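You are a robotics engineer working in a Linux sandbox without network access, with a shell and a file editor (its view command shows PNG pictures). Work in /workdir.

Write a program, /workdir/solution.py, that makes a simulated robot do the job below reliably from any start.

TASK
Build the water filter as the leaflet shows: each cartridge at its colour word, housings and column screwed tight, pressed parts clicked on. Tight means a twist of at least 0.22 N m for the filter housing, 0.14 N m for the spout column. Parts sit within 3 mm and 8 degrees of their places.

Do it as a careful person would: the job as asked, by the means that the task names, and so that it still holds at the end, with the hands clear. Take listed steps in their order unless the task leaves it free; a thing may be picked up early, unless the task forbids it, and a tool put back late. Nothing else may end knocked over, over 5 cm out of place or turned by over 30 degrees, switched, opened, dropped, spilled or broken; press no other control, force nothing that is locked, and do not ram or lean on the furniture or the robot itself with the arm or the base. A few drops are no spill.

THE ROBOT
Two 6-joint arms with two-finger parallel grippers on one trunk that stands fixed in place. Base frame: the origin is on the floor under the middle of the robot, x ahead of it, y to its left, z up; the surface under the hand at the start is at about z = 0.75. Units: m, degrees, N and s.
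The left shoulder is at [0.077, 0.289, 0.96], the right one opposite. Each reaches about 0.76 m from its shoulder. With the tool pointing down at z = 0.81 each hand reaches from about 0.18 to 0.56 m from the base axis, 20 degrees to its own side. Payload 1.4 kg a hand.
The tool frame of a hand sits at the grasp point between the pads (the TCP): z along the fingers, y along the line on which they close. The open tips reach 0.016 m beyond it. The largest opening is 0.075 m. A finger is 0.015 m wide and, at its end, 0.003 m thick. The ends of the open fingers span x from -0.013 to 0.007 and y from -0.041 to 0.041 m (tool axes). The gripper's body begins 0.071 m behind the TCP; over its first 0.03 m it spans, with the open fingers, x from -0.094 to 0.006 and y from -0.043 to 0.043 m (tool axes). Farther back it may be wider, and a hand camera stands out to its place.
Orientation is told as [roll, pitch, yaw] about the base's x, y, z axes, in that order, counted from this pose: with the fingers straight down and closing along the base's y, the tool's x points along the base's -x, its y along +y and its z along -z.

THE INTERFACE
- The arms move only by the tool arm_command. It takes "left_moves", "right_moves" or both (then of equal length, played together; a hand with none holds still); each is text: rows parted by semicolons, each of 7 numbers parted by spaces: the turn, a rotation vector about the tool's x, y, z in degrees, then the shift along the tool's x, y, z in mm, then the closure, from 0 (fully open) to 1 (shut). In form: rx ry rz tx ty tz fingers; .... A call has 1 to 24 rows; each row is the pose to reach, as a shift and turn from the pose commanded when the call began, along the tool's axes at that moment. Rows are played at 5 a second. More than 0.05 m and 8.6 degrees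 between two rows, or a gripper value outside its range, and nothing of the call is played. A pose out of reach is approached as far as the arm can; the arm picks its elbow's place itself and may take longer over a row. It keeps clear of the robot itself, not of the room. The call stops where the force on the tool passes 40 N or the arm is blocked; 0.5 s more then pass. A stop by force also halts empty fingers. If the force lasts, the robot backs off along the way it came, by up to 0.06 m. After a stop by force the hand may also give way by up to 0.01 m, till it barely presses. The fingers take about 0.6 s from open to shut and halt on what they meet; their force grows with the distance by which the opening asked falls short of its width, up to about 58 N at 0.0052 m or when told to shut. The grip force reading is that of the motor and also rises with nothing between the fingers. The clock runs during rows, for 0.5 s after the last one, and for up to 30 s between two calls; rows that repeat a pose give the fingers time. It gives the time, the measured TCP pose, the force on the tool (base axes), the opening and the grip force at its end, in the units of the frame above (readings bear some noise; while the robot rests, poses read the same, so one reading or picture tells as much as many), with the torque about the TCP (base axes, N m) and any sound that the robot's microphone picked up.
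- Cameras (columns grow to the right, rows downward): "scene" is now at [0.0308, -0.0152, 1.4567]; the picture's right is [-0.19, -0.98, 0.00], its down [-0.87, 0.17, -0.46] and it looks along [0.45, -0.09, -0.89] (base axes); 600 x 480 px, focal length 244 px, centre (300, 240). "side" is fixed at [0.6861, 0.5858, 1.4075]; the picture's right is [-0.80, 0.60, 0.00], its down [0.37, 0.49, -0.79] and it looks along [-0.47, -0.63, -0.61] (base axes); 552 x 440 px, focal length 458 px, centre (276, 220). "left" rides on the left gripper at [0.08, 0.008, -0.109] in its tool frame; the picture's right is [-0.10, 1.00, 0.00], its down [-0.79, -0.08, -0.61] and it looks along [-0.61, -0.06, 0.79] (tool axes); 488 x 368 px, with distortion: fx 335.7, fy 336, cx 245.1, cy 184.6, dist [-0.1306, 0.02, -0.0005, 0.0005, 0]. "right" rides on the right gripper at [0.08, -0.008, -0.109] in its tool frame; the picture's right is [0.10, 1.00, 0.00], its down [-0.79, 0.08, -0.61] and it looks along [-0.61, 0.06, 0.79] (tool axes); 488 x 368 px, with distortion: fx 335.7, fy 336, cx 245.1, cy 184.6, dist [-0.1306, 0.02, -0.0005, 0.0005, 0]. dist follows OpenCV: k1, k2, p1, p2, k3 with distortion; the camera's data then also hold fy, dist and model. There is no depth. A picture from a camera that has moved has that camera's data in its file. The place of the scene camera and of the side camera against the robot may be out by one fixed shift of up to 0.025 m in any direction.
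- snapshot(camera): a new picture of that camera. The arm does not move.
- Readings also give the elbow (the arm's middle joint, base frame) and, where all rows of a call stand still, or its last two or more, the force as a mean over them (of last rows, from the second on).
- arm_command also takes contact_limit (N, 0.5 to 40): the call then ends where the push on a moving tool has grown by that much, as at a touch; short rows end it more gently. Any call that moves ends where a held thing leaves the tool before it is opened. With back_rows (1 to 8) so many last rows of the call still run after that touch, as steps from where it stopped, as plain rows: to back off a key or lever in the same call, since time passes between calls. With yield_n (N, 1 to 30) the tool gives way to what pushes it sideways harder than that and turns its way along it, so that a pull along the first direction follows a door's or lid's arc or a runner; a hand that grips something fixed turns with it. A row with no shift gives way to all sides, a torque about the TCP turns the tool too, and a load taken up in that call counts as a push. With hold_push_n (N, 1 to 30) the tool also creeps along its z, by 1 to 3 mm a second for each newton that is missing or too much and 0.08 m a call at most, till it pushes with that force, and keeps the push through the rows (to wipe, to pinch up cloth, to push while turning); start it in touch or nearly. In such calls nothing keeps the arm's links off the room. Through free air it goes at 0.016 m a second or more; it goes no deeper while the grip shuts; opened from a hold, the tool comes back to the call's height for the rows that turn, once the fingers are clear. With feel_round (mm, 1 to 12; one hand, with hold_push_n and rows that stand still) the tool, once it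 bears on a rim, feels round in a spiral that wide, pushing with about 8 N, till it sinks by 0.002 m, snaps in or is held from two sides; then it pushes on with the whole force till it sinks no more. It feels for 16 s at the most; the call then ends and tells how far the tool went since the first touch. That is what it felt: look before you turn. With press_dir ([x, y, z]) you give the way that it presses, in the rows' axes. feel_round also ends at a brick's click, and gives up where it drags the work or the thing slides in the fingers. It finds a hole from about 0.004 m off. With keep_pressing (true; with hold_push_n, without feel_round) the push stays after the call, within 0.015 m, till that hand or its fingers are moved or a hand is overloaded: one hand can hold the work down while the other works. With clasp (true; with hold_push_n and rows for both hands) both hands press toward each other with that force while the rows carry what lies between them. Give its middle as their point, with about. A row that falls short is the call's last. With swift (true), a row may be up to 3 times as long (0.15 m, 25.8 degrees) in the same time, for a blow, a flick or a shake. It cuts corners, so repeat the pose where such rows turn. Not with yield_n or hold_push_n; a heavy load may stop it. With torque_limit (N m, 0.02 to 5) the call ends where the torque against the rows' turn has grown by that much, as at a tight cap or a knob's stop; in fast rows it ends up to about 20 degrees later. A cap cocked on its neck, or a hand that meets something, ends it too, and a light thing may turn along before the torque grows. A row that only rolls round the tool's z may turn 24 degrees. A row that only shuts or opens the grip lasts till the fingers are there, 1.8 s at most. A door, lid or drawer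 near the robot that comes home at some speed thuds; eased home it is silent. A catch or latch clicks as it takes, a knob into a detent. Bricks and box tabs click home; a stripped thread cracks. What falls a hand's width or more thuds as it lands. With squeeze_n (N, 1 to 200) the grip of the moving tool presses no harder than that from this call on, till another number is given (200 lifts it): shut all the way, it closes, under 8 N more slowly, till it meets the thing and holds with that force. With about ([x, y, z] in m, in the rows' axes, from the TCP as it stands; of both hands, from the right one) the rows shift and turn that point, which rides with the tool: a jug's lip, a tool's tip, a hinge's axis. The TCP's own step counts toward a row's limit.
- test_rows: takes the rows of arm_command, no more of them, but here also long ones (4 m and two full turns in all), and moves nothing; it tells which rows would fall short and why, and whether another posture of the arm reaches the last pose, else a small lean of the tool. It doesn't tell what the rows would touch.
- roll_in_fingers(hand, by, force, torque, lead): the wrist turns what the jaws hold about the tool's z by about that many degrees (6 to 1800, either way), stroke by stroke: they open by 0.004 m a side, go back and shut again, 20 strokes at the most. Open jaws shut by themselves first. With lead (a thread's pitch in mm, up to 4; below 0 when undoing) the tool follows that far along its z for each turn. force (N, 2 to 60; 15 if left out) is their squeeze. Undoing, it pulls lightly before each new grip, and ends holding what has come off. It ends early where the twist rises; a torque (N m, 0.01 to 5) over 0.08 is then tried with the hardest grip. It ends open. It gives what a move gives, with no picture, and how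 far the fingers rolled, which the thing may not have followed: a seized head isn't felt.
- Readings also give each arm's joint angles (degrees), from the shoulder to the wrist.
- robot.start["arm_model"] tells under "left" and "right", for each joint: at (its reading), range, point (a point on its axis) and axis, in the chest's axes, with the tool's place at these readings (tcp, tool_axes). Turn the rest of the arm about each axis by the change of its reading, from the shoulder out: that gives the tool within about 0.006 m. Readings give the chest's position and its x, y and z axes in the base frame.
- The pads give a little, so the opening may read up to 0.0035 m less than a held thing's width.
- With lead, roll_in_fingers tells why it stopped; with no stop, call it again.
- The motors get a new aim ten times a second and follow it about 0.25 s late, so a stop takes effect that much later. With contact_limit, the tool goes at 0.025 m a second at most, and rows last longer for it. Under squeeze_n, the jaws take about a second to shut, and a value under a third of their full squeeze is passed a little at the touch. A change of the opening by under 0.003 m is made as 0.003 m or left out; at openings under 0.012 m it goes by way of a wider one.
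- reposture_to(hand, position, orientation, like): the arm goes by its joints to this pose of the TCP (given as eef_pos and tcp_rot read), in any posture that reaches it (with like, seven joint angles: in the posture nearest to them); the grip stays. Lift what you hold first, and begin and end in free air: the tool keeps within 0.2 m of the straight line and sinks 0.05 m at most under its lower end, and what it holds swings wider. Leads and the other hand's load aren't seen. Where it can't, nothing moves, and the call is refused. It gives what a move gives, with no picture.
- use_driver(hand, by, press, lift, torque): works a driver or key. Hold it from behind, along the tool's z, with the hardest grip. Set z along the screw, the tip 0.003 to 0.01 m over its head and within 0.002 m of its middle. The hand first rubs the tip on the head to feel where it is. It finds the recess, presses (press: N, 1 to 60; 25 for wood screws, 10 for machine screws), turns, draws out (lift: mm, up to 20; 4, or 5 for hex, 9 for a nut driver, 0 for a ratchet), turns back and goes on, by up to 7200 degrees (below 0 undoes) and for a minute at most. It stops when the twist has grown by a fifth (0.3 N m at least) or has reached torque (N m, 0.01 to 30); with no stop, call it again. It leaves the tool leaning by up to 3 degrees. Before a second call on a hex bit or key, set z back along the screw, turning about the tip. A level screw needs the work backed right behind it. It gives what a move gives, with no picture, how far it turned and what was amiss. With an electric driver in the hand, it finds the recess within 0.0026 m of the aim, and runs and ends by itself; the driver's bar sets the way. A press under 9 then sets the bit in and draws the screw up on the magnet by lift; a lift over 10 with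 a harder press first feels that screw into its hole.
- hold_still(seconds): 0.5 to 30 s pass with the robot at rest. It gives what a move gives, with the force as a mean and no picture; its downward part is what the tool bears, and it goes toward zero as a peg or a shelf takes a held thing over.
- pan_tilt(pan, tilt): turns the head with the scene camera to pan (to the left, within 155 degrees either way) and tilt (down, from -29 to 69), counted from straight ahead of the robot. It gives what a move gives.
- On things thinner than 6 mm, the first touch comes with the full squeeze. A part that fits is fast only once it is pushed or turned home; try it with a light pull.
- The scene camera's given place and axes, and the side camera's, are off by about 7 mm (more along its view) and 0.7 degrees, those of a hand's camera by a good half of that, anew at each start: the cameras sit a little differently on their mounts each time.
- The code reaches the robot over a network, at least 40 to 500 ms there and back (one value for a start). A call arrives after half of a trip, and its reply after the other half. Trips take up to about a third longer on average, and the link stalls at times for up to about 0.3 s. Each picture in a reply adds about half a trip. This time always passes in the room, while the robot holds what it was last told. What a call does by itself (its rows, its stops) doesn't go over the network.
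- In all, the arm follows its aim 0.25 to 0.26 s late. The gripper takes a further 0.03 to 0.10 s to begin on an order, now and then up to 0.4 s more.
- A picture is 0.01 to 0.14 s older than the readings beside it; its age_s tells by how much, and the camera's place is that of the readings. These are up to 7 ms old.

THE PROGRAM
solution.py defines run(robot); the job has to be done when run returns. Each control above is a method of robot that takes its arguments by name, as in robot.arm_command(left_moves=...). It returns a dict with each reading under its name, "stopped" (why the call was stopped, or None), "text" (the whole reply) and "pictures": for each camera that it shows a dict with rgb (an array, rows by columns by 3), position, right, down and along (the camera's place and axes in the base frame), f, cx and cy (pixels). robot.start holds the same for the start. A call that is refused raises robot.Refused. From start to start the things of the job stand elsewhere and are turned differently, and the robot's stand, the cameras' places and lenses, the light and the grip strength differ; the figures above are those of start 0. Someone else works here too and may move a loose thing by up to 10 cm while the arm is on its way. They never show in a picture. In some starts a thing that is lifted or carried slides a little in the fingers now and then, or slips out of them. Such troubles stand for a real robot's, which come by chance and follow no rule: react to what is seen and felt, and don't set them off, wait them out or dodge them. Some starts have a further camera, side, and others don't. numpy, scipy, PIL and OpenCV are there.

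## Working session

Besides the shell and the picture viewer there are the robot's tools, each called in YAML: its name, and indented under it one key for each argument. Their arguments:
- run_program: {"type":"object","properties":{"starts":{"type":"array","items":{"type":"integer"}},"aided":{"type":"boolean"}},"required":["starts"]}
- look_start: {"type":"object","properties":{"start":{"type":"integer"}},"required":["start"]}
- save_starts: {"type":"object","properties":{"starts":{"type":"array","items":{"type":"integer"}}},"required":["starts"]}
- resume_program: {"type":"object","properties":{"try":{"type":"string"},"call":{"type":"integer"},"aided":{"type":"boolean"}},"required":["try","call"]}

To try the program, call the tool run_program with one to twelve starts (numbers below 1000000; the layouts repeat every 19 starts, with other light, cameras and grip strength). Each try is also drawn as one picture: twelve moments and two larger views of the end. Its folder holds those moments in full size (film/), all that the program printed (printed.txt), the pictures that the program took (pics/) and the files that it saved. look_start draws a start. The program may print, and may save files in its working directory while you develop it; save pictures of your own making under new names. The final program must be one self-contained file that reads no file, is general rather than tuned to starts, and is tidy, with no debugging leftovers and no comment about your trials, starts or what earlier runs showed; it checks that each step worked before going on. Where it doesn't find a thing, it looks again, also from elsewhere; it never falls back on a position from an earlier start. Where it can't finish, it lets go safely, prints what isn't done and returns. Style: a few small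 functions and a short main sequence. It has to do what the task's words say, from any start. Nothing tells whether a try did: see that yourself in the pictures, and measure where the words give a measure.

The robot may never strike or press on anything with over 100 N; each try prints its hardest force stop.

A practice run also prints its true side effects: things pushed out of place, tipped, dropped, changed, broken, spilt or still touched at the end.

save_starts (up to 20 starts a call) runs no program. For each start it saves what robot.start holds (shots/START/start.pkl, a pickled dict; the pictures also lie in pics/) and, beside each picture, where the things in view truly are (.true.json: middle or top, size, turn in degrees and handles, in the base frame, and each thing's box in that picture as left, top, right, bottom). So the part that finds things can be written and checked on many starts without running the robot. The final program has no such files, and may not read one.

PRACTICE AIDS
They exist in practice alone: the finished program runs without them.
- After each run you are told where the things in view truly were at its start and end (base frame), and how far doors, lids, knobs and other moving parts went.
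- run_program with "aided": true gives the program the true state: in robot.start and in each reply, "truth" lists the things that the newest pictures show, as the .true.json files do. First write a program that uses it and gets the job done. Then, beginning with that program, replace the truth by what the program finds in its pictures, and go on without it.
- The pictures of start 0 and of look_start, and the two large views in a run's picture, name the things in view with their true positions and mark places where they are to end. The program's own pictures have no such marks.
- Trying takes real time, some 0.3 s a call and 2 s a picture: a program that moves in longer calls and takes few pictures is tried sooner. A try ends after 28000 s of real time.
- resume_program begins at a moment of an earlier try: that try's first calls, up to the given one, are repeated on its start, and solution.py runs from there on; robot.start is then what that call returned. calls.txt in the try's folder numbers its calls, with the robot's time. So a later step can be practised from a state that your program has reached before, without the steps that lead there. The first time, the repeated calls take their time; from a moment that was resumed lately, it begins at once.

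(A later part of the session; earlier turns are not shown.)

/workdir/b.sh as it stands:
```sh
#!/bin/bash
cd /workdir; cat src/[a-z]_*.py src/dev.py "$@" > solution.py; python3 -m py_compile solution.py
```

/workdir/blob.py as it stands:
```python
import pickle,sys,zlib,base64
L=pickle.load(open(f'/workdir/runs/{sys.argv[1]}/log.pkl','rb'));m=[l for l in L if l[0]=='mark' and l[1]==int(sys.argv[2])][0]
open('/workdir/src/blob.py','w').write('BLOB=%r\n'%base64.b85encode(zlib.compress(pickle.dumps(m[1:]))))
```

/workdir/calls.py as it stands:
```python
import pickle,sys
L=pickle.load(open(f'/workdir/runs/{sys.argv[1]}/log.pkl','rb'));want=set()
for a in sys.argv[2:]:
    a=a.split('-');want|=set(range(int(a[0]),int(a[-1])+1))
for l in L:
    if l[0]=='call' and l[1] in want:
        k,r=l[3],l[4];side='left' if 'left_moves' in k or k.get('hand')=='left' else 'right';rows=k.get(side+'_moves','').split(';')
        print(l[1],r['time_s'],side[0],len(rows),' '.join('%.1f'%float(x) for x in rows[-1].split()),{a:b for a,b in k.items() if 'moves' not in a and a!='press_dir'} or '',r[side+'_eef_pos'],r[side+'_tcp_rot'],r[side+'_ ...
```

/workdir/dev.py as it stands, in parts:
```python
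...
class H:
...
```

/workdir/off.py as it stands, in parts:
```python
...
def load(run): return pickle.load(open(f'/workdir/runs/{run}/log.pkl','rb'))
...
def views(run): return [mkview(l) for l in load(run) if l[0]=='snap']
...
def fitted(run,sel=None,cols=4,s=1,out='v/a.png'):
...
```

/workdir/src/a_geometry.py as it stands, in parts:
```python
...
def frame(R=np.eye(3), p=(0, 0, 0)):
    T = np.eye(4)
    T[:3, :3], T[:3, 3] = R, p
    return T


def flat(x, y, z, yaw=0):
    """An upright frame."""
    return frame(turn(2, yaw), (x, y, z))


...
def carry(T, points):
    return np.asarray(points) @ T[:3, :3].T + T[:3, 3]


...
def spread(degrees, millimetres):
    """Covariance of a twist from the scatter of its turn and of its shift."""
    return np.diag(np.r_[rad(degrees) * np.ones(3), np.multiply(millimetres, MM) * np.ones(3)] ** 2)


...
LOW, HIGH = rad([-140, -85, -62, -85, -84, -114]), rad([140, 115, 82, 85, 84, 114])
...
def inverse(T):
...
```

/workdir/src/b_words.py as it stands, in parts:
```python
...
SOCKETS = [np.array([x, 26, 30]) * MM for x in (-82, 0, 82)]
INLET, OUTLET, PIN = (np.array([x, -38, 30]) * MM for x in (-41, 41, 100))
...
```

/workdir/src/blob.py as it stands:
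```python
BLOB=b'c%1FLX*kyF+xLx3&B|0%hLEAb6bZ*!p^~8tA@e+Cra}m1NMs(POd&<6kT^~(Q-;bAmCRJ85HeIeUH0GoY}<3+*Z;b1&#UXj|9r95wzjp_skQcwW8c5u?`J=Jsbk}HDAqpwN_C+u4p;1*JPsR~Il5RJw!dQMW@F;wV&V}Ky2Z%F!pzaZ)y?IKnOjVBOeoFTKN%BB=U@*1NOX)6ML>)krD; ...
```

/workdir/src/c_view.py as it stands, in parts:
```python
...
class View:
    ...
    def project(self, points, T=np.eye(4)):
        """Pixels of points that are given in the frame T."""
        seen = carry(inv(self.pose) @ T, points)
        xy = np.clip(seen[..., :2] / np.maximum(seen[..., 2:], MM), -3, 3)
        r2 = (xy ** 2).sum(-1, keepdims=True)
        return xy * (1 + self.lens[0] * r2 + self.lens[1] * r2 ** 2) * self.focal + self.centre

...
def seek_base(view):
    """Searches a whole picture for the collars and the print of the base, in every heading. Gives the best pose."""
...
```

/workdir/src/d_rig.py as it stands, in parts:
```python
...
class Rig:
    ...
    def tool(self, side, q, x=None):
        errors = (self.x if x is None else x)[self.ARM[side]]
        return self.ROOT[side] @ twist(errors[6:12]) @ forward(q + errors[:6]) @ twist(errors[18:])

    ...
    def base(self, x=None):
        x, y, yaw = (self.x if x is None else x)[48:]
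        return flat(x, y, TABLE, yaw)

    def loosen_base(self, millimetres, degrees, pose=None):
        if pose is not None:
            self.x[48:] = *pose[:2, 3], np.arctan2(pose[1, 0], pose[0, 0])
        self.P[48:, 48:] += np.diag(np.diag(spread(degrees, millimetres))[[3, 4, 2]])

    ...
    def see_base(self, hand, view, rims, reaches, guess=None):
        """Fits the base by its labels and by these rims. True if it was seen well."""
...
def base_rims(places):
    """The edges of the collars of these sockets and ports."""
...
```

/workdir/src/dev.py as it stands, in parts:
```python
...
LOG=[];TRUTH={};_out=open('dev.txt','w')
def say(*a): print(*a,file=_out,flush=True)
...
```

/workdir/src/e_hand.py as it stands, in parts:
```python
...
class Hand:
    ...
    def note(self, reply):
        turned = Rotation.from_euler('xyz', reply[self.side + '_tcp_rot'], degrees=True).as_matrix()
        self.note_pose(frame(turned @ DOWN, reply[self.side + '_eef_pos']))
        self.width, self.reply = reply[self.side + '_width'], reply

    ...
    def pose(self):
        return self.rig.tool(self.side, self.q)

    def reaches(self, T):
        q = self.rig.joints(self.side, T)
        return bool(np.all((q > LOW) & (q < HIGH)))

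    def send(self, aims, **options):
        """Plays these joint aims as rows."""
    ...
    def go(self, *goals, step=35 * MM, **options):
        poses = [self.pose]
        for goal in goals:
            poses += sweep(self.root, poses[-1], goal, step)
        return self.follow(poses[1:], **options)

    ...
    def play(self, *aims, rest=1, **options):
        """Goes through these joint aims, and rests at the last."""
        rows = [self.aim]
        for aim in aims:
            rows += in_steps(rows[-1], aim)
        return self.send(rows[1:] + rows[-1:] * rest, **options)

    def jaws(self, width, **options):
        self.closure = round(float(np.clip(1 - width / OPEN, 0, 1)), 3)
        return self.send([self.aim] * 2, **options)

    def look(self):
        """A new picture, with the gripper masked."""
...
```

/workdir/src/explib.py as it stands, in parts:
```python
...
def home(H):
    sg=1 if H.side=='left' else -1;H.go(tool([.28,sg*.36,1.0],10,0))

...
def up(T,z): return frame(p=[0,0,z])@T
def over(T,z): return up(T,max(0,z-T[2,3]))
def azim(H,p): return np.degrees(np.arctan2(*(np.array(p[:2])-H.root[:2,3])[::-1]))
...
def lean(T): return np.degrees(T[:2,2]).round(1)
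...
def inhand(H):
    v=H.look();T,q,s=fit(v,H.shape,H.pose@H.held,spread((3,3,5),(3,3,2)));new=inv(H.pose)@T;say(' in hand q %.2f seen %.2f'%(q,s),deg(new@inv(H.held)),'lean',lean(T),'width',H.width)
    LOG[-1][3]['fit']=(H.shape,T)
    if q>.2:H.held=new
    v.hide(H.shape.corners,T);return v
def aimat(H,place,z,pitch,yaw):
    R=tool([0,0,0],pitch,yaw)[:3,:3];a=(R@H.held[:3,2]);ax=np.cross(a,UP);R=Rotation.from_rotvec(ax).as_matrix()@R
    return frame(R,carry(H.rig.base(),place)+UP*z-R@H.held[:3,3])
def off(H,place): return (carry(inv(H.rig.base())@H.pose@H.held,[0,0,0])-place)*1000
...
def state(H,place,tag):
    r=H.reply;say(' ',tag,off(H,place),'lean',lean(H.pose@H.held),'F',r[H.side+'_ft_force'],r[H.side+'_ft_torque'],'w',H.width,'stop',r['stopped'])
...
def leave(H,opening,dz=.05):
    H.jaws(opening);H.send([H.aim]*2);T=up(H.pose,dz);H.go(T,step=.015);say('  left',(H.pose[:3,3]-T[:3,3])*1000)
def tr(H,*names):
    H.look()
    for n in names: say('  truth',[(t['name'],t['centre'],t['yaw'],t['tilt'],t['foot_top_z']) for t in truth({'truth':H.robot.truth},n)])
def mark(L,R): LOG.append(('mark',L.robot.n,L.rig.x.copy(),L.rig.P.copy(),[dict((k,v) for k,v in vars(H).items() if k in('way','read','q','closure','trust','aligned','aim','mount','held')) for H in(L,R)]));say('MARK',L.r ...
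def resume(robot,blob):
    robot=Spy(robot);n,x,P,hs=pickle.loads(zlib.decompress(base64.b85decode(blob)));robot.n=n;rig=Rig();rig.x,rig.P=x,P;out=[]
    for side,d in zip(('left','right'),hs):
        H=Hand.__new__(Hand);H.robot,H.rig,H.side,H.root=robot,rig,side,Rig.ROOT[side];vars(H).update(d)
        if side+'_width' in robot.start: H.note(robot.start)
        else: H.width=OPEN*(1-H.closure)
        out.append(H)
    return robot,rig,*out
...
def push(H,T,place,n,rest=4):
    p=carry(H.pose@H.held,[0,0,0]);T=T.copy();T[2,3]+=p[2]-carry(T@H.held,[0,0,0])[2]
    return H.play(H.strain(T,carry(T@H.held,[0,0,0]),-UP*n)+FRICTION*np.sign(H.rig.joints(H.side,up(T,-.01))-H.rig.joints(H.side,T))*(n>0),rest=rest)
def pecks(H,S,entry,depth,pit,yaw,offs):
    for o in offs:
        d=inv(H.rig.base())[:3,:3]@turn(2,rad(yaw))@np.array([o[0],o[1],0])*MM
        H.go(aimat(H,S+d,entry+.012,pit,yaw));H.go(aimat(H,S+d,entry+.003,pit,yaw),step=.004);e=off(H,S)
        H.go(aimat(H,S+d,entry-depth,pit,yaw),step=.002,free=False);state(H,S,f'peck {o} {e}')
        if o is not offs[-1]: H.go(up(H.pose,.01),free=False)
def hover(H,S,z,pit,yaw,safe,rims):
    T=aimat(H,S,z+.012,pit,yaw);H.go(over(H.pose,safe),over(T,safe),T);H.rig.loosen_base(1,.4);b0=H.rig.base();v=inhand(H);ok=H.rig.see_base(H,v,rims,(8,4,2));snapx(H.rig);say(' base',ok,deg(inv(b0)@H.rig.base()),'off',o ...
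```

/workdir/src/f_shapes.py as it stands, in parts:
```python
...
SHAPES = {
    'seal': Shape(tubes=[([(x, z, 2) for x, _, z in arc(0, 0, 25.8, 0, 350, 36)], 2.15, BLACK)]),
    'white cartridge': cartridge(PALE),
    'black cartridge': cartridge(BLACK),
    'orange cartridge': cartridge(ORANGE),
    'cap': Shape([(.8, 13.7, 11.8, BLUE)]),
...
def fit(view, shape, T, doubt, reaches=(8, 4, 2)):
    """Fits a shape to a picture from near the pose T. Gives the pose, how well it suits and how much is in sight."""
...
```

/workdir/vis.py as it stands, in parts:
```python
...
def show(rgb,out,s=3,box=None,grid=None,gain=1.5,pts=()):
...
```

View /workdir/v/a.png

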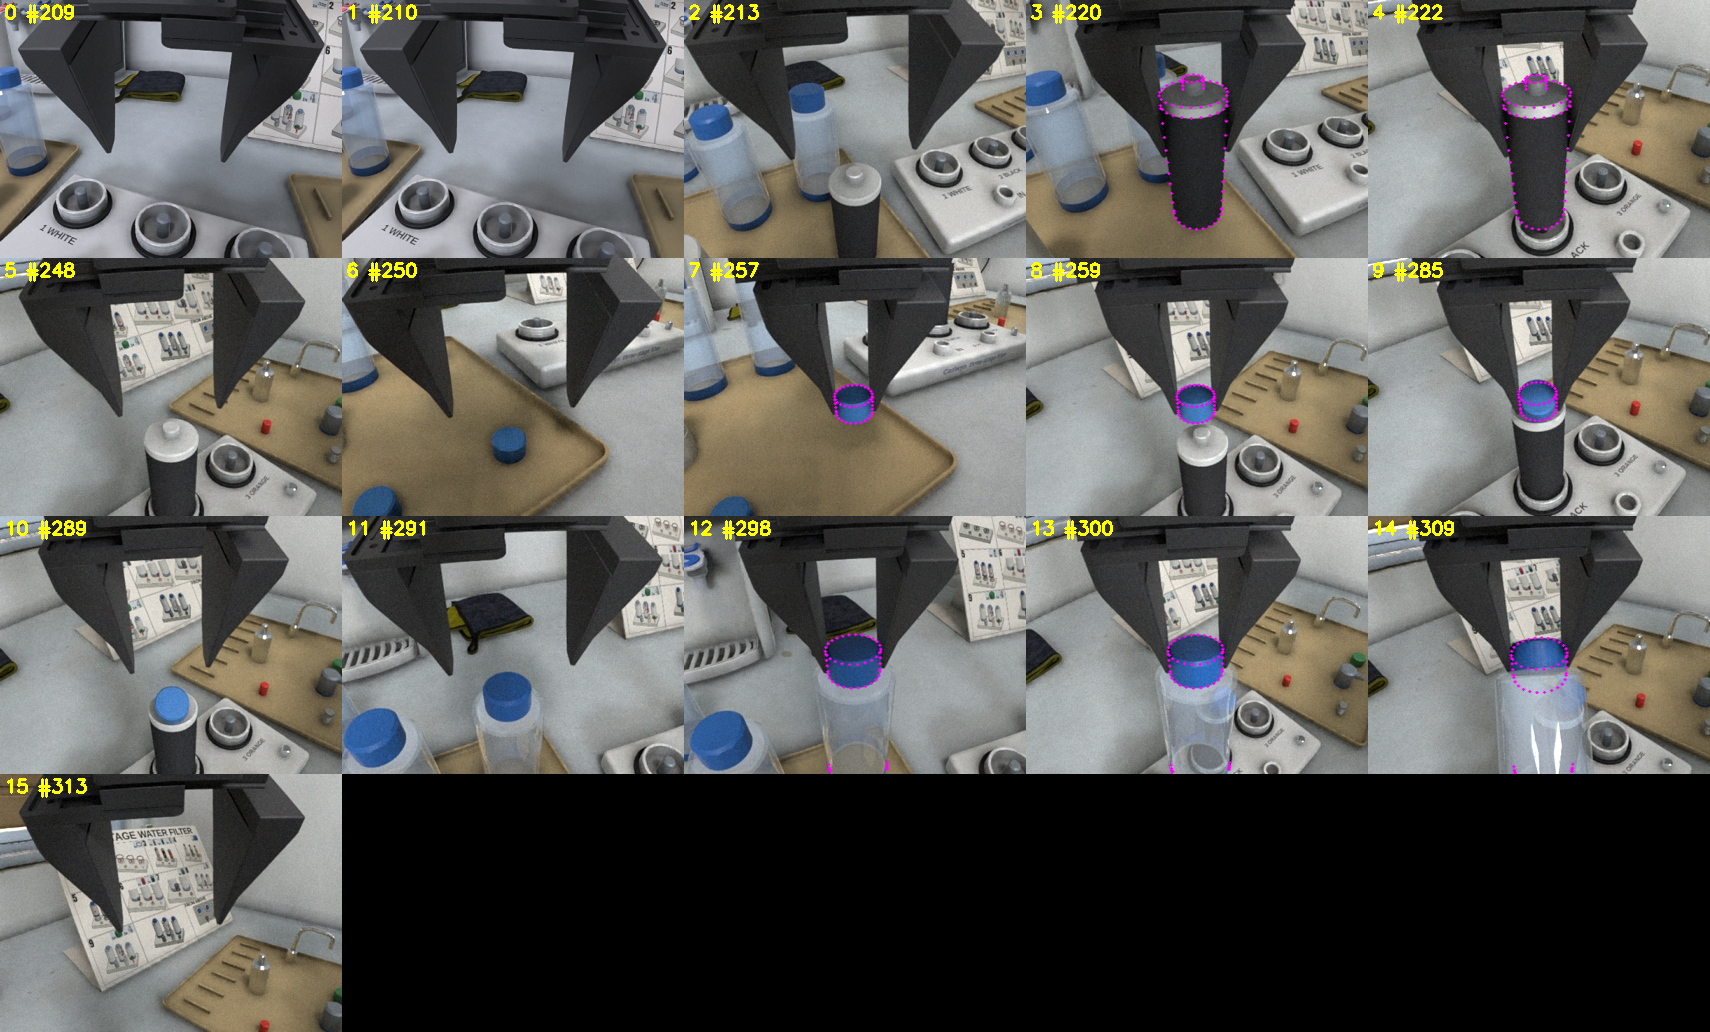

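```bash
cd /workdir
cat > reach.py <<'EOF'
from off import *
def ok(T):
    q=inverse(T);return np.all((q>LOW)&(q<HIGH)) and q[2]>rad(-55)
for z in(.77,.81,.85,.905,.94,.97,1.0,1.03,1.06):
    s=''
    for p in(0,10,20,30,40,50,60,70,80):
        r=[r for r in np.arange(.05,.8,.005) if ok(tool([r,0,z-.96],p,0))];s+=' %2d:%s'%(p,'%.2f-%.3f'%(r[0],r[-1]) if r else '   --     ')
    print('%.3f'%z,s)
for p in (0,15,30,45):
  print(p,[(y,round(max([r for r in np.arange(.05,.8,.005) if ok(tool([r,0,.905-.96],p,y))] or [0]),3)) for y in(0,15,30,45,60,90)])
import json
st=pickle.load(open('shots/0/start.pkl','rb'));print([(j['range'],j['at']) for j in st['arm_model']['left']['joints']] if 'joints' in st['arm_model']['left'] else st['arm_model']['left'])
EOF
python3 reach.py
```

```text
0.770   0:0.07-0.480 10:0.10-0.520 20:0.14-0.565 30:0.19-0.605 40:0.24-0.645 50:0.27-0.680 60:0.31-0.710 70:0.41-0.730 80:0.51-0.745
0.810   0:0.05-0.475 10:0.05-0.515 20:0.10-0.560 30:0.16-0.600 40:0.22-0.640 50:0.27-0.680 60:0.30-0.710 70:0.36-0.735 80:0.48-0.750
0.850   0:0.05-0.465 10:0.05-0.505 20:0.05-0.550 30:0.07-0.595 40:0.12-0.635 50:0.24-0.675 60:0.29-0.710 70:0.33-0.735 80:0.43-0.755
0.905   0:0.05-0.440 10:0.05-0.485 20:0.05-0.530 30:0.05-0.575 40:0.09-0.620 50:0.14-0.665 60:0.18-0.700 70:0.30-0.730 80:0.34-0.755
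0.940   0:0.05-0.415 10:0.05-0.470 20:0.05-0.515 30:0.05-0.560 40:0.07-0.610 50:0.12-0.650 60:0.17-0.690 70:0.21-0.725 80:0.32-0.750
0.970   0:0.07-0.380 10:0.06-0.455 20:0.06-0.500 30:0.05-0.545 40:0.07-0.595 50:0.10-0.640 60:0.15-0.680 70:0.19-0.720 80:0.27-0.745
1.000   0:0.12-0.330 10:0.09-0.425 20:0.07-0.480 30:0.06-0.530 40:0.07-0.580 50:0.10-0.625 60:0.12-0.670 70:0.18-0.710 80:0.22-0.740
1.030   0:   --      10:0.13-0.380 20:0.10-0.460 30:0.08-0.510 40:0.07-0.560 50:0.10-0.610 60:0.12-0.655 70:0.15-0.695 80:0.20-0.730
1.060   0:   --      10:0.24-0.275 20:0.14-0.425 30:0.10-0.485 40:0.07-0.540 50:0.10-0.590 60:0.12-0.640 70:0.14-0.685 80:0.18-0.720
0 [(0, np.float64(0.44)), (15, np.float64(0.445)), (30, np.float64(0.45)), (45, np.float64(0.455)), (60, np.float64(0.465)), (90, np.float64(0.485))]
15 [(0, np.float64(0.51)), (15, np.float64(0.51)), (30, np.float64(0.505)), (45, np.float64(0.5)), (60, np.float64(0.5)), (90, np.float64(0.48))]
30 [(0, np.float64(0.575)), (15, np.float64(0.575)), (30, np.float64(0.565)), (45, np.float64(0.55)), (60, np.float64(0.53)), (90, np.float64(0.47))]
45 [(0, np.float64(0.64)), (15, np.float64(0.635)), (30, np.float64(0.62)), (45, np.float64(0.595)), (60, np.float64(0.56)), (90, np.float64(0.445))]
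{'at': [33.11, 19.39, 0.0, 81.66, 77.62, 89.55, 33.04], 'range': [[-148.0, 173.0], [-88.0, 118.0], [0.0, 0.0], [2.0, 175.0], [-88.0, 88.0], [2.0, 178.0], [-118.0, 118.0]], 'point': [[0.06, 0.3, -0.0409], [0.0767, 0.2891, 0.0], [0.0767, 0.2891, 0.0], [0.1502, 0.2412, 0.249], [0.3612, 0.1036, 0.2609], [0.3958, 0.0811, 0.1879], [0.3632, 0.102, 0.1517]], 'axis': [[0.0, 0.0, -1.0], [0.5462, 0.8377, 0.0], [0.0, 0.0, 0.0], [0.5462, 0.8377, 0.0], [0.5462, 0.8377, 0.0], [0.8374, -0.546, 0.0232], [-0.0151, 0.0193, 0.9997]], 'slides': [False, False, False, False, False, False, False], 'tcp': [0.3212, 0.0995, 0.02], 'tool_axes': [[-0.9999, 0.0011, -0.0152], [0.0014, 0.9998, -0.0193], [0.0151, -0.0193, -0.9997]]}
```

```bash
cd /workdir && python3 blob.py 012_start4 248 && cat >> src/explib.py <<'EOF'
def peer(H,p,d,pit,yaw): 
    T=tool(p,pit,yaw)@frame(p=[0,0,-d]);H.go(over(H.pose,T[2,3]),T);return H.look()
def pick2(H,name,p,g,pitch,yaw,squeeze,safe=.96,opening=None,doubt=spread((1,1,8),(6,6,1.5)),pyaw=np.pi):
    sh=SHAPES[name];T=flat(*p,pyaw);gp=lambda T:tool(carry(T,[0,0,g]),pitch,yaw)@frame(p=[0,0,-.01 if g<.04 else -.004])
    H.closure=0;hover=gp(T)@frame(p=[0,0,-.065])
    H.go(over(H.pose,safe),over(hover,safe),hover);v=H.look();T1,q,s=fit(v,sh,T,doubt,(14,8,4,2));say(name,'seen',q,s,(T1[:3,3]-p)*1000,lean(T1),np.degrees(np.arctan2(T1[1,0],T1[0,0])));LOG[-1][3]['fit']=(sh,T1)
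    if q<.2: raise RuntimeError('not seen')
    T=flat(*T1[:3,3],np.arctan2(T1[1,0],T1[0,0]))
    if opening: H.jaws(opening)
    H.go(gp(T)@frame(p=[0,0,-.02]),step=.02);H.go(gp(T),step=.008);say(' at grasp',(H.pose[:3,3]-gp(T)[:3,3])*1000)
    r=H.jaws(0,squeeze_n=squeeze);r=H.send([H.aim]*5);say(' width',H.width,r[H.side+'_gripper_force'])
    H.held=inv(H.pose)@T;H.held[1,3]=0;H.shape=sh
    H.go(up(H.pose,.04),step=.015);inhand(H)
EOF
cat > src/exp8.py <<'EOF'
def main(robot):
    robot,rig,L,R=resume(robot,BLOB);H=L;P=base_rims([INLET,OUTLET]);S=SOCKETS[1];c=carry(rig.base(),S);yaw=azim(H,c)
    H.closure=0;v=peer(H,c-[.04,0,0],.2,10,yaw);sc,B=seek_base(v);rig.loosen_base(30,10,B);say(sc,rig.see_base(H,v,P,(12,5,3,2),B),rig.x[48:]*1000)
    v=peer(H,c-[.04,0,0],.17,25,yaw+15);say(rig.see_base(H,v,P,(8,4,2)),rig.x[48:]*1000);c=carry(rig.base(),S);yaw=azim(H,c);pit=20
    p=(.305,.165,.754);pick2(H,'cap',p,.009,pit,azim(H,p),40,opening=.045)
    T=aimat(H,S,.122,pit,yaw);H.go(over(H.pose,.95),over(T,.95),T);v=inhand(H);C,q,s=fit(v,SHAPES['black cartridge'],rig.base()@frame(p=S),spread(.3,(2,2,.7)));LOG[-1][3]['fit']=(SHAPES['black cartridge'],C)
    S2=carry(inv(rig.base())@C,[0,0,.104])-[0,0,.104];say('cart',q,s,(S2-S)*1000);S2[2]=S[2]
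    pecks(H,S2,.108,.008,pit,yaw,[(0,2.5),(-2.5,0),(0,1.5),(0,0)]);T=aimat(H,S2,0,pit,yaw)
    for n in(3,6,10,15,20,0): push(H,T,S2,n);state(H,S2,f'push {n}')
    inhand(H);H.play(H.q);leave(H,.045,.04);tr(H,'carbon','cap');mark(L,R)
    p=(.5,.165,.754);pit=40;pick2(H,'housing',p,.08,pit,azim(H,p),40,safe=.99);hover(H,S,.116,pit,yaw,1.0,P);mark(L,R)
    for z in(.1,.06,.03): H.go(aimat(H,S,z,pit,yaw),step=.012);state(H,S,z)
    v=inhand(H);say(rig.see_base(H,v,P,(8,4,2)),off(H,S));mark(L,R)
    pecks(H,S,.014,.009,pit,yaw,[(0,2.5),(0,1.5),(0,0)]);T=aimat(H,S,0,pit,yaw)
    for n in(3,8,0): push(H,T,S,n);state(H,S,f'push {n}')
    inhand(H);H.play(H.q);H.jaws(.075);H.go(H.pose@frame(p=[0,0,-.07]),step=.015);tr(H,'filter housing','base');home(L);mark(L,R)
EOF
./b.sh src/blob.py src/explib.py src/exp8.py
```

```text
(no output)
```

resume_program:
  try: "012_start4"
  call: 248
  aided: true

```text
start 4: the program ran to its end; ended at 512 s after 76 calls; force stops 0; side effects: none; picture: runs/013_start4/film.png
truly, at the start (base frame, m): filter base middle [0.45, -0.04, 0.776], turned -90.0 degrees; housing seal middle [0.505, -0.245, 0.763], turned -90.0 degrees; sediment cartridge middle [0.39, 0.289, 0.808], turned -13.0 degrees; cartridge cap middle [0.305, 0.345, 0.761], turned -90.0 degrees; housing seal middle [0.505, -0.335, 0.763], turned -90.0 degrees; carbon cartridge middle [0.4, 0.165, 0.808], turned -90.0 degrees; cartridge cap middle [0.305, 0.255, 0.761], turned -90.0 degrees; housing seal middle [0.505, -0.425, 0.763], turned -90.0 degrees; mineral cartridge middle [0.4, 0.345, 0.808], turned -90.0 degrees; cartridge cap middle [0.305, 0.165, 0.761], turned -90.0 degrees; inlet strainer middle [0.305, -0.235, 0.764], turned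 -90.0 degrees; flow limiter middle [0.4, -0.235, 0.764], turned -90.0 degrees; filter housing middle [0.623, 0.341, 0.816], turned 94.0 degrees; filter housing middle [0.5, 0.255, 0.82], turned -90.0 degrees; filter housing middle [0.5, 0.165, 0.82], turned -90.0 degrees; inlet elbow middle [0.313, -0.3, 0.772], turned -90.0 degrees
truly, at the end (base frame, m): filter base middle [0.392, -0.039, 0.776], turned -100.0 degrees; housing seal middle [0.428, 0.038, 0.782], turned -73.0 degrees; sediment cartridge middle [0.39, 0.289, 0.808], turned -13.0 degrees; cartridge cap middle [0.305, 0.345, 0.761], turned -90.0 degrees; housing seal middle [0.415, -0.043, 0.782], turned -66.0 degrees; carbon cartridge middle [0.415, -0.042, 0.834], turned -112.0 degrees; cartridge cap middle [0.305, 0.255, 0.761], turned -90.0 degrees; housing seal middle [0.4, -0.123, 0.782], turned -64.0 degrees; mineral cartridge middle [0.4, 0.345, 0.808], turned -90.0 degrees; cartridge cap middle [0.414, -0.042, 0.887], turned -105.0 degrees; inlet strainer middle [0.305, -0.234, 0.764], turned -90.0 degrees; flow limiter middle [0.4, -0.233, 0.764], turned -90.0 degrees; filter housing middle [0.623, 0.341, 0.816], turned 94.0 degrees; filter housing middle [0.5, 0.255, 0.82], turned -90.0 degrees; filter housing middle [0.415, -0.043, 0.86], turned -117.0 degrees; inlet elbow middle [0.313, -0.299, 0.772], turned -90.0 degrees
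```

```bash
cd /workdir && cut -c1-260 runs/013_start4/dev.txt | sed 's/stop None//g' && python3 -c "
from off import *
print(fitted('013_start4',None,5,.7))
"
```

```text
3.2324321 True [  389.67   -37.18 -1737.35]
True [  389.58   -36.95 -1736.61]
cap seen 0.5452962774454068 1.0 [-1.44  2.01 -0.45] [-0.3  0.2] -179.97589455049953
 at grasp [ 1.09 -0.87  0.55]
   #258 411s arm_command {'squeeze_n': 40}  
 width 0.0221 35.6
 in hand q 0.57 seen 0.55 [ 0.5 -0.5 -0.2 -1.1 -0.1  1.9] lean [-0.9  1.1] width 0.0221
 in hand q 0.54 seen 0.55 [-0.6 -0.4  0.2 -0.7 -0.2  1.3] lean [-1.1  0.3] width 0.0221
cart 0.5572262631217756 0.8255813953488372 [-0.08  0.16 -0.77]
  peck (0, 2.5) [ -2.37   1.3  105.69] [ -1.73   2.09 101.  ] lean [-0. -0.] F [1.8, -2.1, 0.1] [-0.01, -0.01, -0.01] w 0.0221 
  peck (-2.5, 0) [ -1.08  -4.85 108.86] [ -1.05  -2.46 104.68] lean [-0.   0.1] F [-0.5, 1.1, 2.0] [0.0, 0.03, -0.02] w 0.0221 
  peck (0, 1.5) [ -1.63   0.13 111.57] [  2.22   6.16 105.32] lean [-1.  1.] F [1.1, -1.7, 5.5] [0.01, 0.03, 0.02] w 0.0221 
  peck (0, 0) [  0.25  -0.94 108.64] [  1.3    2.42 105.49] lean [-0.6  0.6] F [0.9, -0.8, 2.1] [0.0, -0.02, 0.01] w 0.0221 
  push 3 [  1.18  -0.24 104.06] lean [-0.2  0.2] F [-2.0, 1.0, 4.6] [-0.06, -0.04, 0.01] w 0.0221 
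  push 6 [  1.19  -0.69 103.55] lean [-0.1  0. ] F [-1.0, 1.0, 8.9] [-0.02, -0.06, 0.01] w 0.0221 
  push 10 [  0.98  -0.73 102.65] lean [-0.1  0. ] F [1.1, -0.7, 14.2] [0.02, -0.12, 0.02] w 0.0221 
  push 15 [  0.91  -1.49 101.64] lean [-0.  -0.2] F [-0.8, 0.1, 18.0] [-0.02, -0.12, 0.01] w 0.0221 
  push 20 [-1.12 -2.79 97.85] lean [ 0.4 -0.8] F [-0.8, 0.7, 19.7] [-0.04, -0.13, 0.02] w 0.0221 
  push 0 [ 0.84  0.83 99.88] lean [-0.4  0.1] F [-1.0, 0.8, 1.0] [0.01, -0.01, -0.02] w 0.0221 
 in hand q 0.51 seen 0.55 [ 0.9 -3.8 -0.2  1.2  0.5 -1.2] lean [-2.4  3.4] width 0.0221
  left [ 1.11 -0.24 -1.18]
  truth [('carbon cartridge', [0.415, -0.042, 0.834], -112.0, 0, [0.78, 0.888])]
  truth [('cartridge cap', [0.305, 0.345, 0.761], -90.0, 0, [0.754, 0.768]), ('cartridge cap', [0.305, 0.255, 0.761], -90.0, 0, [0.754, 0.768]), ('cartridge cap', [0.415, -0.042, 0.887], -105.0, 0, [0.88, 0.894])]
MARK 290
housing seen 0.3175592692191205 0.7432432432432432 [ 2.54  0.08 -0.98] [-0.1 -0.2] -179.9956265660577
 at grasp [0.18 0.61 0.23]
   #295 467s arm_command {'squeeze_n': 40}  
 width 0.0517 32.7
 in hand q 0.21 seen 0.29 [ 1.1  1.5 -0.9 -2.3  1.4  0.6] lean [2.5 0.8] width 0.0517
 in hand q 0.23 seen 0.31 [-0.1  0.5  0.1 -0.6 -0.3 -0.2] lean [ 0.2 -1.1] width 0.0517
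 base False [ 0.  0.  0. -0.  0.  0.] off [ -2.87  -1.29 126.  ]
MARK 300
  0.1 [-1.3  -1.68 99.6 ] lean [ 0.2 -0.4] F [0.0, 0.1, -0.1] [0.02, 0.02, 0.0] w 0.0517 
  0.06 [ 0.11 -0.53 59.87] lean [ 0.1 -0.5] F [0.0, 0.5, -0.3] [0.04, 0.07, -0.04] w 0.0517 
  0.03 [ 1.    0.81 32.18] lean [-0.3  0.3] F [0.5, 0.6, 0.9] [0.02, -0.01, 0.03] w 0.0517 
 in hand q 0.22 seen 0.31 [ 0.1  0.6 -0.  -0.6  0.3  0.3] lean [ 0.2 -0.1] width 0.0517
False [ 0.52  0.56 32.13]
MARK 304
  peck (0, 2.5) [-1.15  2.27 17.71] [ 0.15  3.75 15.83] lean [-0.6  0.6] F [-0.1, 0.6, 6.9] [0.26, 0.41, -0.03] w 0.0517 
  peck (0, 1.5) [-1.31  1.07 17.49] [ 2.74  2.97 14.28] lean [-0.4  0.7] F [-0.5, 0.5, 4.5] [0.2, 0.23, -0.01] w 0.0517 
  peck (0, 0) [ 0.59  0.01 18.03] [ 5.73  5.51 13.41] lean [-0.7  1.6] F [2.0, 0.3, 0.6] [-0.15, 0.69, -0.06] w 0.0517 
  push 3 [ 5.16  5.2  13.01] lean [-0.6  1.6] F [3.8, -1.8, 2.0] [-0.1, 0.52, -0.1] w 0.0517 
  push 8 [ 5.12  4.51 11.28] lean [-0.3  1.4] F [2.0, -0.5, 7.8] [-0.22, 0.31, 0.0] w 0.0517 
  push 0 [ 5.14  6.74 13.83] lean [-0.7  1.7] F [3.0, -1.7, -0.4] [-0.15, 0.28, 0.04] w 0.0517 
 in hand q 0.16 seen 0.27 [-0.5 -0.5  0.5  1.5 -3.5 -1.1] lean [-1.5  1.7] width 0.0517
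  truth [('filter housing', [0.623, 0.341, 0.816], 94.0, 0, [0.75, 0.883]), ('filter housing', [0.5, 0.255, 0.82], -90.0, 0, [0.754, 0.887]), ('filter housing', [0.415, -0.043, 0.86], -117.0, 0, [0.794, 0.927])]
  truth [('filter base', [0.392, -0.039, 0.776], -100.0, 0, [0.75, 0.801])]
MARK 324
13
```

View /workdir/v/a.png

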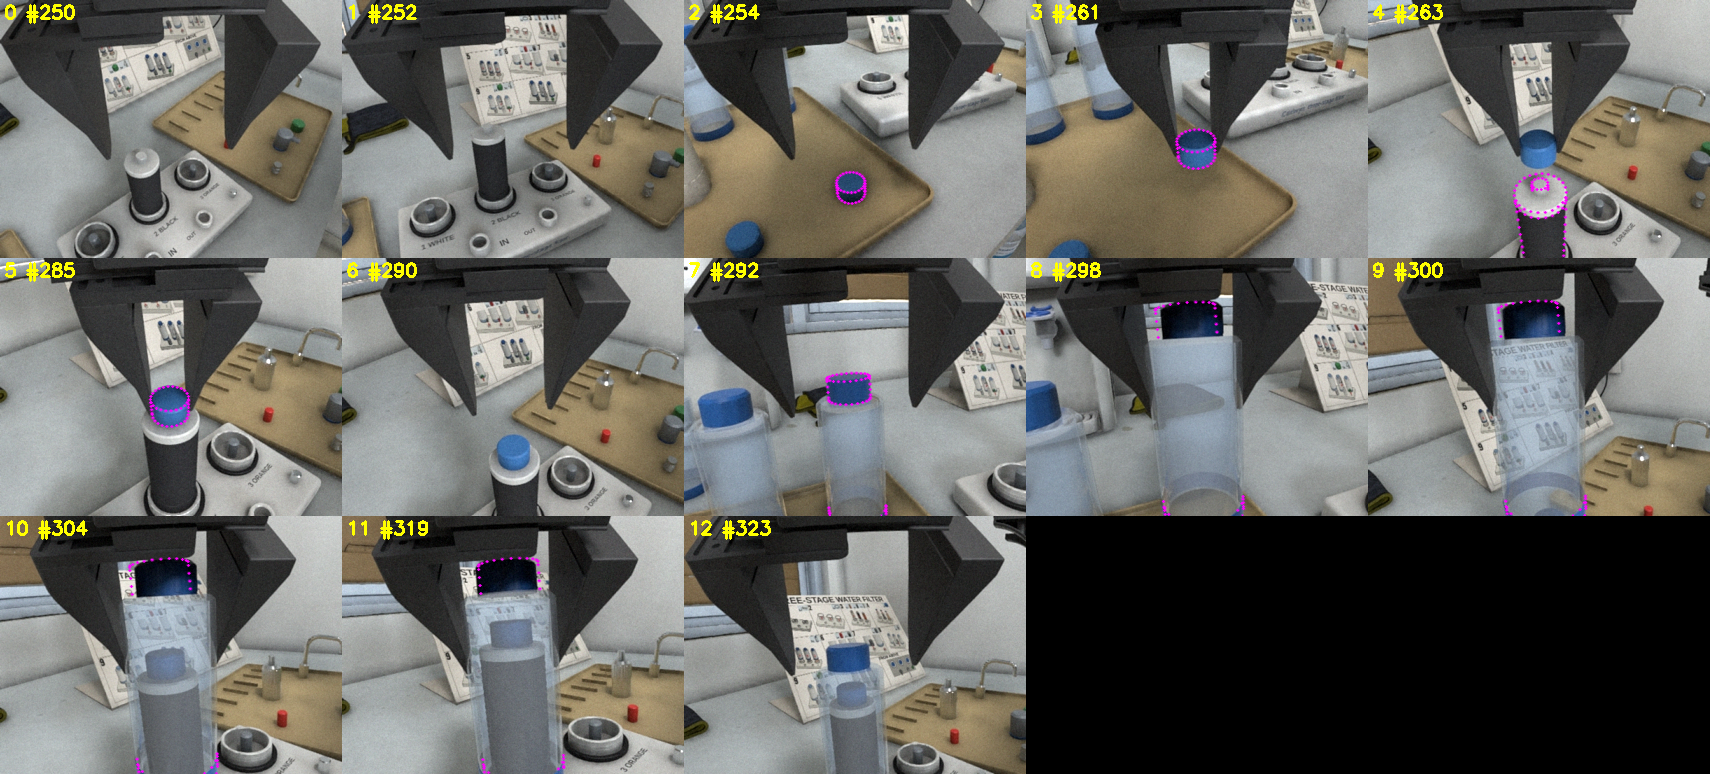

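```bash
cd /workdir && python3 - <<'EOF'
from off import *
for run in ('013_start4','012_start4'):
  keys=set()
  for l in load(run):
    if l[0]=='call':
        t=[x for x in l[4]['text'].split('\n') if not x.startswith(('left_','right_','chest','time_s','head')) and 'allow a turn' not in x]
        if t: print(l[1],str(t)[:200])
        keys|=set(l[4])
  print(keys)
EOF
python3 calls.py 013_start4 264-284 | cut -c1-200; tail -5 runs/013_start4/calls.txt | cut -c1-200
python3 blob.py 013_start4 324 && cat > src/exp9.py <<'EOF'
def main(robot):
    robot,rig,L,R=resume(robot,BLOB);H=R;P=base_rims([INLET,OUTLET]);S=SOCKETS[1];c=carry(rig.base(),S);yaw=azim(H,c)
    H.closure=0;v=peer(H,c-[.04,0,0],.2,10,yaw);say(rig.see_base(H,v,P,(8,4,2)),rig.x[48:]*1000);c=carry(rig.base(),S)
    T=tool(c+[0,0,.014+.133-.001],0,yaw+30);say(H.reaches(T),H.reaches(up(T,.02)));H.go(up(T,.025));v=H.look();C,q,s=fit(v,SHAPES['housing'],flat(*c+[0,0,.014]),spread(.5,(2,2,2)));LOG[-1][3]['fit']=(SHAPES['housing'],C);say(q,(C[:3,3]-c)*1000)
    H.jaws(.048);H.go(T,step=.006);say((H.pose[:3,3]-T[:3,3])*1000);mark(L,R)
    for k in range(5):
        r=robot.roll_in_fingers(hand='right',by=360,force=20,lead=3,torque=.3);H.note(r);say((H.pose[:3,3]-T[:3,3])*1000,lean(H.pose),H.width,r['right_ft_force'],r['right_ft_torque']);tr(H,'filter housing','base')
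EOF
./b.sh src/blob.py src/explib.py src/exp9.py
```

```text
{'left_elbow', 'right_elbow', 'time_s', 'left_mean force', 'right_joint angles', 'left_width', 'text', 'left_gripper_force', 'left_ft_force', 'right_width', 'left_joint angles', 'left_eef_pos', 'stopped', 'right_ft_force', 'right_mean force', 'chest position', 'chest axes', 'left_tcp_rot', 'right_gripper_force', 'right_tcp_rot', 'truth', "left joints allow a turn about the tool's z of", 'left_ft_torque', 'right_eef_pos', 'right_ft_torque'}
{'left_elbow', 'right_elbow', 'time_s', 'left_mean force', 'right_joint angles', 'left_width', 'text', 'left_gripper_force', 'left_ft_force', 'right_width', 'left_joint angles', 'left_eef_pos', 'stopped', 'right_ft_force', 'right_mean force', 'chest position', 'chest axes', 'left_tcp_rot', 'right_gripper_force', "right joints allow a turn about the tool's z of", 'right_tcp_rot', 'truth', "left joints allow a turn about the tool's z of", 'left_ft_torque', 'right_eef_pos', 'right_ft_torque'}
264 420.2 l 2 1.1 2.1 -1.1 8.0 5.6 17.9 1.0  [0.4102, -0.0384, 0.9198] [-2.4, -19.8, -41.6] [0.7, -0.3, 1.0] 0.0221 35.4 
265 421.4 l 3 -0.7 -0.2 0.0 1.3 2.7 5.9 1.0  [0.4122, -0.0381, 0.9113] [-2.2, -19.8, -41.5] [-1.8, 1.5, -0.1] 0.0221 35.7 
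266 423.1 l 5 0.1 -1.5 0.1 -2.3 -0.4 -2.3 1.0  [0.4128, -0.0389, 0.9066] [-2.2, -20.1, -41.5] [1.8, -2.1, 0.1] 0.0221 35.3 
267 424.1 l 2 0.0 -0.3 0.0 -7.5 -0.5 -14.7 1.0  [0.4125, -0.0386, 0.915] [-2.2, -20.1, -41.5] [-0.7, 1.8, -1.0] 0.0221 35.6 
268 425.2 l 2 0.3 0.0 0.6 0.5 -7.3 -9.5 1.0  [0.4079, -0.0395, 0.9211] [-2.3, -19.9, -41.7] [0.0, 0.3, -1.8] 0.0221 35.6 
269 426.5 l 3 -0.1 0.4 -0.0 6.2 0.7 11.1 1.0  [0.4051, -0.0391, 0.9145] [-2.3, -19.9, -41.9] [3.0, -1.1, 0.7] 0.0221 35.0 
270 428.5 l 7 -0.3 1.3 -0.5 7.7 5.1 20.2 1.0  [0.4082, -0.0387, 0.9103] [-2.3, -20.2, -41.6] [-0.5, 1.1, 2.0] 0.0221 35.3 
271 429.6 l 2 0.1 -2.0 0.0 -13.1 -1.0 -30.4 1.0  [0.4094, -0.0385, 0.9246] [-2.3, -20.5, -41.5] [-0.3, 0.4, -0.7] 0.0221 36.0 
272 430.6 l 2 -0.1 1.7 0.7 1.3 2.5 7.7 1.0  [0.4129, -0.0401, 0.9301] [-2.3, -20.9, -41.5] [-2.3, 1.8, -1.3] 0.0221 35.4 
273 432.5 l 6 -0.0 0.6 0.0 7.6 0.4 14.2 1.0  [0.4109, -0.0385, 0.9172] [-2.2, -19.8, -41.5] [-0.7, -0.2, 1.6] 0.0221 34.8 
274 435.0 l 9 0.1 -0.4 0.1 2.7 0.2 10.5 1.0  [0.4158, -0.043, 0.9109] [-2.3, -21.5, -41.5] [1.1, -1.7, 5.5] 0.0221 35.3 
275 436.1 l 2 0.1 -3.1 0.1 -18.4 -0.9 -27.8 1.0  [0.4157, -0.0419, 0.9214] [-2.2, -21.4, -41.5] [-0.1, 0.7, -0.6] 0.0221 35.1 
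276 437.1 l 2 0.3 1.5 -0.3 4.2 -7.1 -6.0 1.0  [0.4108, -0.0414, 0.9303] [-2.3, -20.6, -41.6] [-1.1, 1.6, -0.7] 0.0221 34.8 
277 439.0 l 6 -0.1 2.0 0.0 13.0 0.7 25.7 1.0  [0.4087, -0.0411, 0.9143] [-2.2, -19.8, -41.7] [0.2, 0.8, -0.4] 0.0221 35.5 
278 441.1 l 7 -0.1 -1.6 0.2 -2.5 5.0 -1.7 1.0  [0.4124, -0.0416, 0.9111] [-2.3, -21.0, -41.5] [0.9, -0.8, 2.1] 0.0221 35.7 
279 442.7 l 5 -0.1 4.0 -0.3 15.1 -3.8 15.1 1.0  [0.4091, -0.0421, 0.9097] [-2.2, -20.4, -41.8] [-2.0, 1.0, 4.6] 0.0221 35.5 
280 444.4 l 5 -0.1 2.4 -0.0 10.8 0.5 10.1 1.0  [0.4087, -0.0421, 0.9092] [-2.2, -20.2, -41.7] [-1.0, 1.0, 8.9] 0.0221 35.4 
281 446.0 l 5 -0.1 3.2 -0.0 13.8 0.6 12.0 1.0  [0.4087, -0.0419, 0.9083] [-2.2, -20.2, -41.8] [1.1, -0.7, 14.2] 0.0221 35.8 
282 447.7 l 5 -0.2 4.0 -0.0 17.0 0.8 15.0 1.0  [0.408, -0.0418, 0.9073] [-2.1, -20.0, -41.9] [-0.8, 0.1, 18.0] 0.0221 35.3 
283 449.4 l 5 -0.2 4.0 -0.0 16.6 0.8 15.0 1.0  [0.4072, -0.0399, 0.9035] [-1.9, -19.3, -41.9] [-0.8, 0.7, 19.7] 0.0221 35.5 
284 451.4 l 7 0.9 -16.8 0.4 -59.2 -1.5 -72.9 1.0  [0.411, -0.0412, 0.9055] [-2.1, -20.5, -41.5] [-1.0, 0.8, 1.0] 0.0221 35.4 
320 503.5 s arm_command
321 504.8 s arm_command
322 506.9 s arm_command
323 507.1 s snapshot
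324 511.8 s arm_command
```

resume_program:
  try: "013_start4"
  call: 324
  aided: true

```text
start 4: the program ran to its end; ended at 860 s after 16 calls; force stops 0; side effects: none; picture: runs/014_start4/film.png
truly, at the start (base frame, m): filter base middle [0.45, -0.04, 0.776], turned -90.0 degrees; housing seal middle [0.505, -0.245, 0.763], turned -90.0 degrees; sediment cartridge middle [0.39, 0.289, 0.808], turned -13.0 degrees; cartridge cap middle [0.305, 0.345, 0.761], turned -90.0 degrees; housing seal middle [0.505, -0.335, 0.763], turned -90.0 degrees; carbon cartridge middle [0.4, 0.165, 0.808], turned -90.0 degrees; cartridge cap middle [0.305, 0.255, 0.761], turned -90.0 degrees; housing seal middle [0.505, -0.425, 0.763], turned -90.0 degrees; mineral cartridge middle [0.4, 0.345, 0.808], turned -90.0 degrees; cartridge cap middle [0.305, 0.165, 0.761], turned -90.0 degrees; inlet strainer middle [0.305, -0.235, 0.764], turned -90.0 degrees; flow limiter middle [0.4, -0.235, 0.764], turned -90.0 degrees; filter housing middle [0.623, 0.341, 0.816], turned 94.0 degrees; filter housing middle [0.5, 0.255, 0.82], turned -90.0 degrees; filter housing middle [0.5, 0.165, 0.82], turned -90.0 degrees; inlet elbow middle [0.313, -0.3, 0.772], turned -90.0 degrees
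truly, at the end (base frame, m): filter base middle [0.392, -0.039, 0.776], turned -100.0 degrees; housing seal middle [0.428, 0.038, 0.782], turned -73.0 degrees; sediment cartridge middle [0.39, 0.289, 0.808], turned -13.0 degrees; cartridge cap middle [0.305, 0.345, 0.761], turned -90.0 degrees; housing seal middle [0.415, -0.043, 0.782], turned -66.0 degrees; carbon cartridge middle [0.415, -0.042, 0.834], turned -112.0 degrees; cartridge cap middle [0.305, 0.255, 0.761], turned -90.0 degrees; housing seal middle [0.4, -0.123, 0.782], turned -64.0 degrees; mineral cartridge middle [0.4, 0.345, 0.808], turned -90.0 degrees; cartridge cap middle [0.414, -0.042, 0.887], turned -105.0 degrees; inlet strainer middle [0.305, -0.234, 0.764], turned -90.0 degrees; flow limiter middle [0.4, -0.233, 0.764], turned -90.0 degrees; filter housing middle [0.623, 0.341, 0.816], turned 94.0 degrees; filter housing middle [0.5, 0.255, 0.82], turned -90.0 degrees; filter housing middle [0.415, -0.043, 0.855], turned -24.0 degrees; inlet elbow middle [0.313, -0.299, 0.772], turned -90.0 degrees
```

```bash
cd /workdir && cut -c1-600 runs/014_start4/dev.txt | sed "s/stop None//g; s/('filter housing', \[0.623[^)]*), //; s/('filter housing', \[0.5,[^)]*), //"
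```

```text
True [  389.75   -36.2  -1737.2 ]
False False
0.22979543323981433 [ 1.85 -0.93 11.33]
[ 8.49  4.62 -1.34]
MARK 330
   #331 593s roll_in_fingers {'hand': 'right', 'by': 360, 'force': 20, 'lead': 3, 'torque': 0.3}  {'fingers rolled': 157.0, 'strokes': 5}
[ -0.34   0.24 -20.29] [ 0.5 -0.1] 0.0749 [0.9, -0.1, 0.4] [0.03, -0.01, 0.02]
  truth [('filter housing', [0.415, -0.043, 0.859], 90.0, 0, [0.792, 0.925])]
  truth [('filter base', [0.392, -0.039, 0.776], -100.0, 0, [0.75, 0.801])]
   #333 657s roll_in_fingers {'hand': 'right', 'by': 360, 'force': 20, 'lead': 3, 'torque': 0.3}  {'fingers rolled': 170.0, 'strokes': 3}
[ -1.1    1.01 -39.49] [1.1 0.2] 0.0747 [0.2, 0.4, 1.2] [-0.02, 0.01, 0.03]
  truth [('filter housing', [0.415, -0.043, 0.857], -78.0, 0, [0.791, 0.924])]
  truth [('filter base', [0.392, -0.039, 0.776], -100.0, 0, [0.75, 0.801])]
   #335 724s roll_in_fingers {'hand': 'right', 'by': 360, 'force': 20, 'lead': 3, 'torque': 0.3}  {'fingers rolled': 121.0, 'strokes': 3}
[  0.05  -1.11 -52.29] [ 0.9 -0.5] 0.075 [1.8, 1.3, 0.0] [-0.02, 0.04, -0.01]
  truth [('filter housing', [0.415, -0.043, 0.856], 163.0, 0, [0.79, 0.923])]
  truth [('filter base', [0.392, -0.039, 0.776], -100.0, 0, [0.75, 0.801])]
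   #337 790s roll_in_fingers {'hand': 'right', 'by': 360, 'force': 20, 'lead': 3, 'torque': 0.3}  {'fingers rolled': 50.0, 'strokes': 3}
[ -0.24   0.33 -45.51] [ 1.9 -0.3] 0.0749 [-1.4, 0.0, -0.2] [-0.01, 0.0, 0.03]
  truth [('filter housing', [0.415, -0.043, 0.856], 114.0, 0, [0.789, 0.922])]
  truth [('filter base', [0.392, -0.039, 0.776], -100.0, 0, [0.75, 0.801])]
   #339 860s roll_in_fingers {'hand': 'right', 'by': 360, 'force': 20, 'lead': 3, 'torque': 0.3}  {'fingers rolled': 141.0, 'strokes': 4}
[  0.1   -0.03 -37.68] [ 2.7 -0.6] 0.075 [0.7, 0.3, -0.2] [0.03, 0.06, 0.05]
  truth [('filter housing', [0.415, -0.043, 0.855], -24.0, 0, [0.788, 0.921])]
  truth [('filter base', [0.392, -0.039, 0.776], -100.0, 0, [0.75, 0.801])]
```

```bash
cd /workdir
python3 - <<'EOF'
from off import *
best=[]
for run in('006_start4','007_start4','008_start4','009_start4','012_start4'):
    for k,v in enumerate(views(run)):
        px=v.project(np.array([[.62,-.19,.77],[.62,-.62,.77],[.68,-.19,1.0],[.68,-.62,1.0]]))
        ins=((px>0)&(px<[488,368])).all(1).sum();best.append((ins,-norm(v.pose[:3,3]-[.65,-.4,.88]),run,k))
best.sort(reverse=True);print(best[:5])
V=views('012_start4');cv2.imwrite('v/a.png',show(V[15].raw,None,4,box=(130,30,400,330),gain=1)[::-1,::-1,::-1])
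EOF
ls runs/002_start5/pics runs/003_start0/pics | head -40 | tr '\n' ' '
```

```text
[(np.int64(4), np.float64(-0.5025251050428984), '006_start4', 10), (np.int64(4), np.float64(-0.5417371432529986), '012_start4', 15), (np.int64(4), np.float64(-0.5626321212920186), '012_start4', 14), (np.int64(4), np.float64(-0.7578169659349474), '006_start4', 39), (np.int64(4), np.float64(-0.805049511164445), '006_start4', 33)]
runs/002_start5/pics: 000_left.json 000_left.png 000_right.json 000_right.png 000_scene.json 000_scene.png 000_side.json 000_side.png 002_right.json 002_right.png 005_right.json 005_right.png 008_right.json 008_right.png 010_right.json 010_right.png 012_right.json 012_right.png 015_right.json 015_right.png 017_right.json 017_right.png 020_right.json 020_right.png 023_right.json 023_right.png 025_right.json 025_right.png 027_right.json 027_right.png 030_right.json 030_right.png 032_right.json 032_right.png  runs/003_start0/pics: 000_left.json 000_left.png 000_right.json 
```

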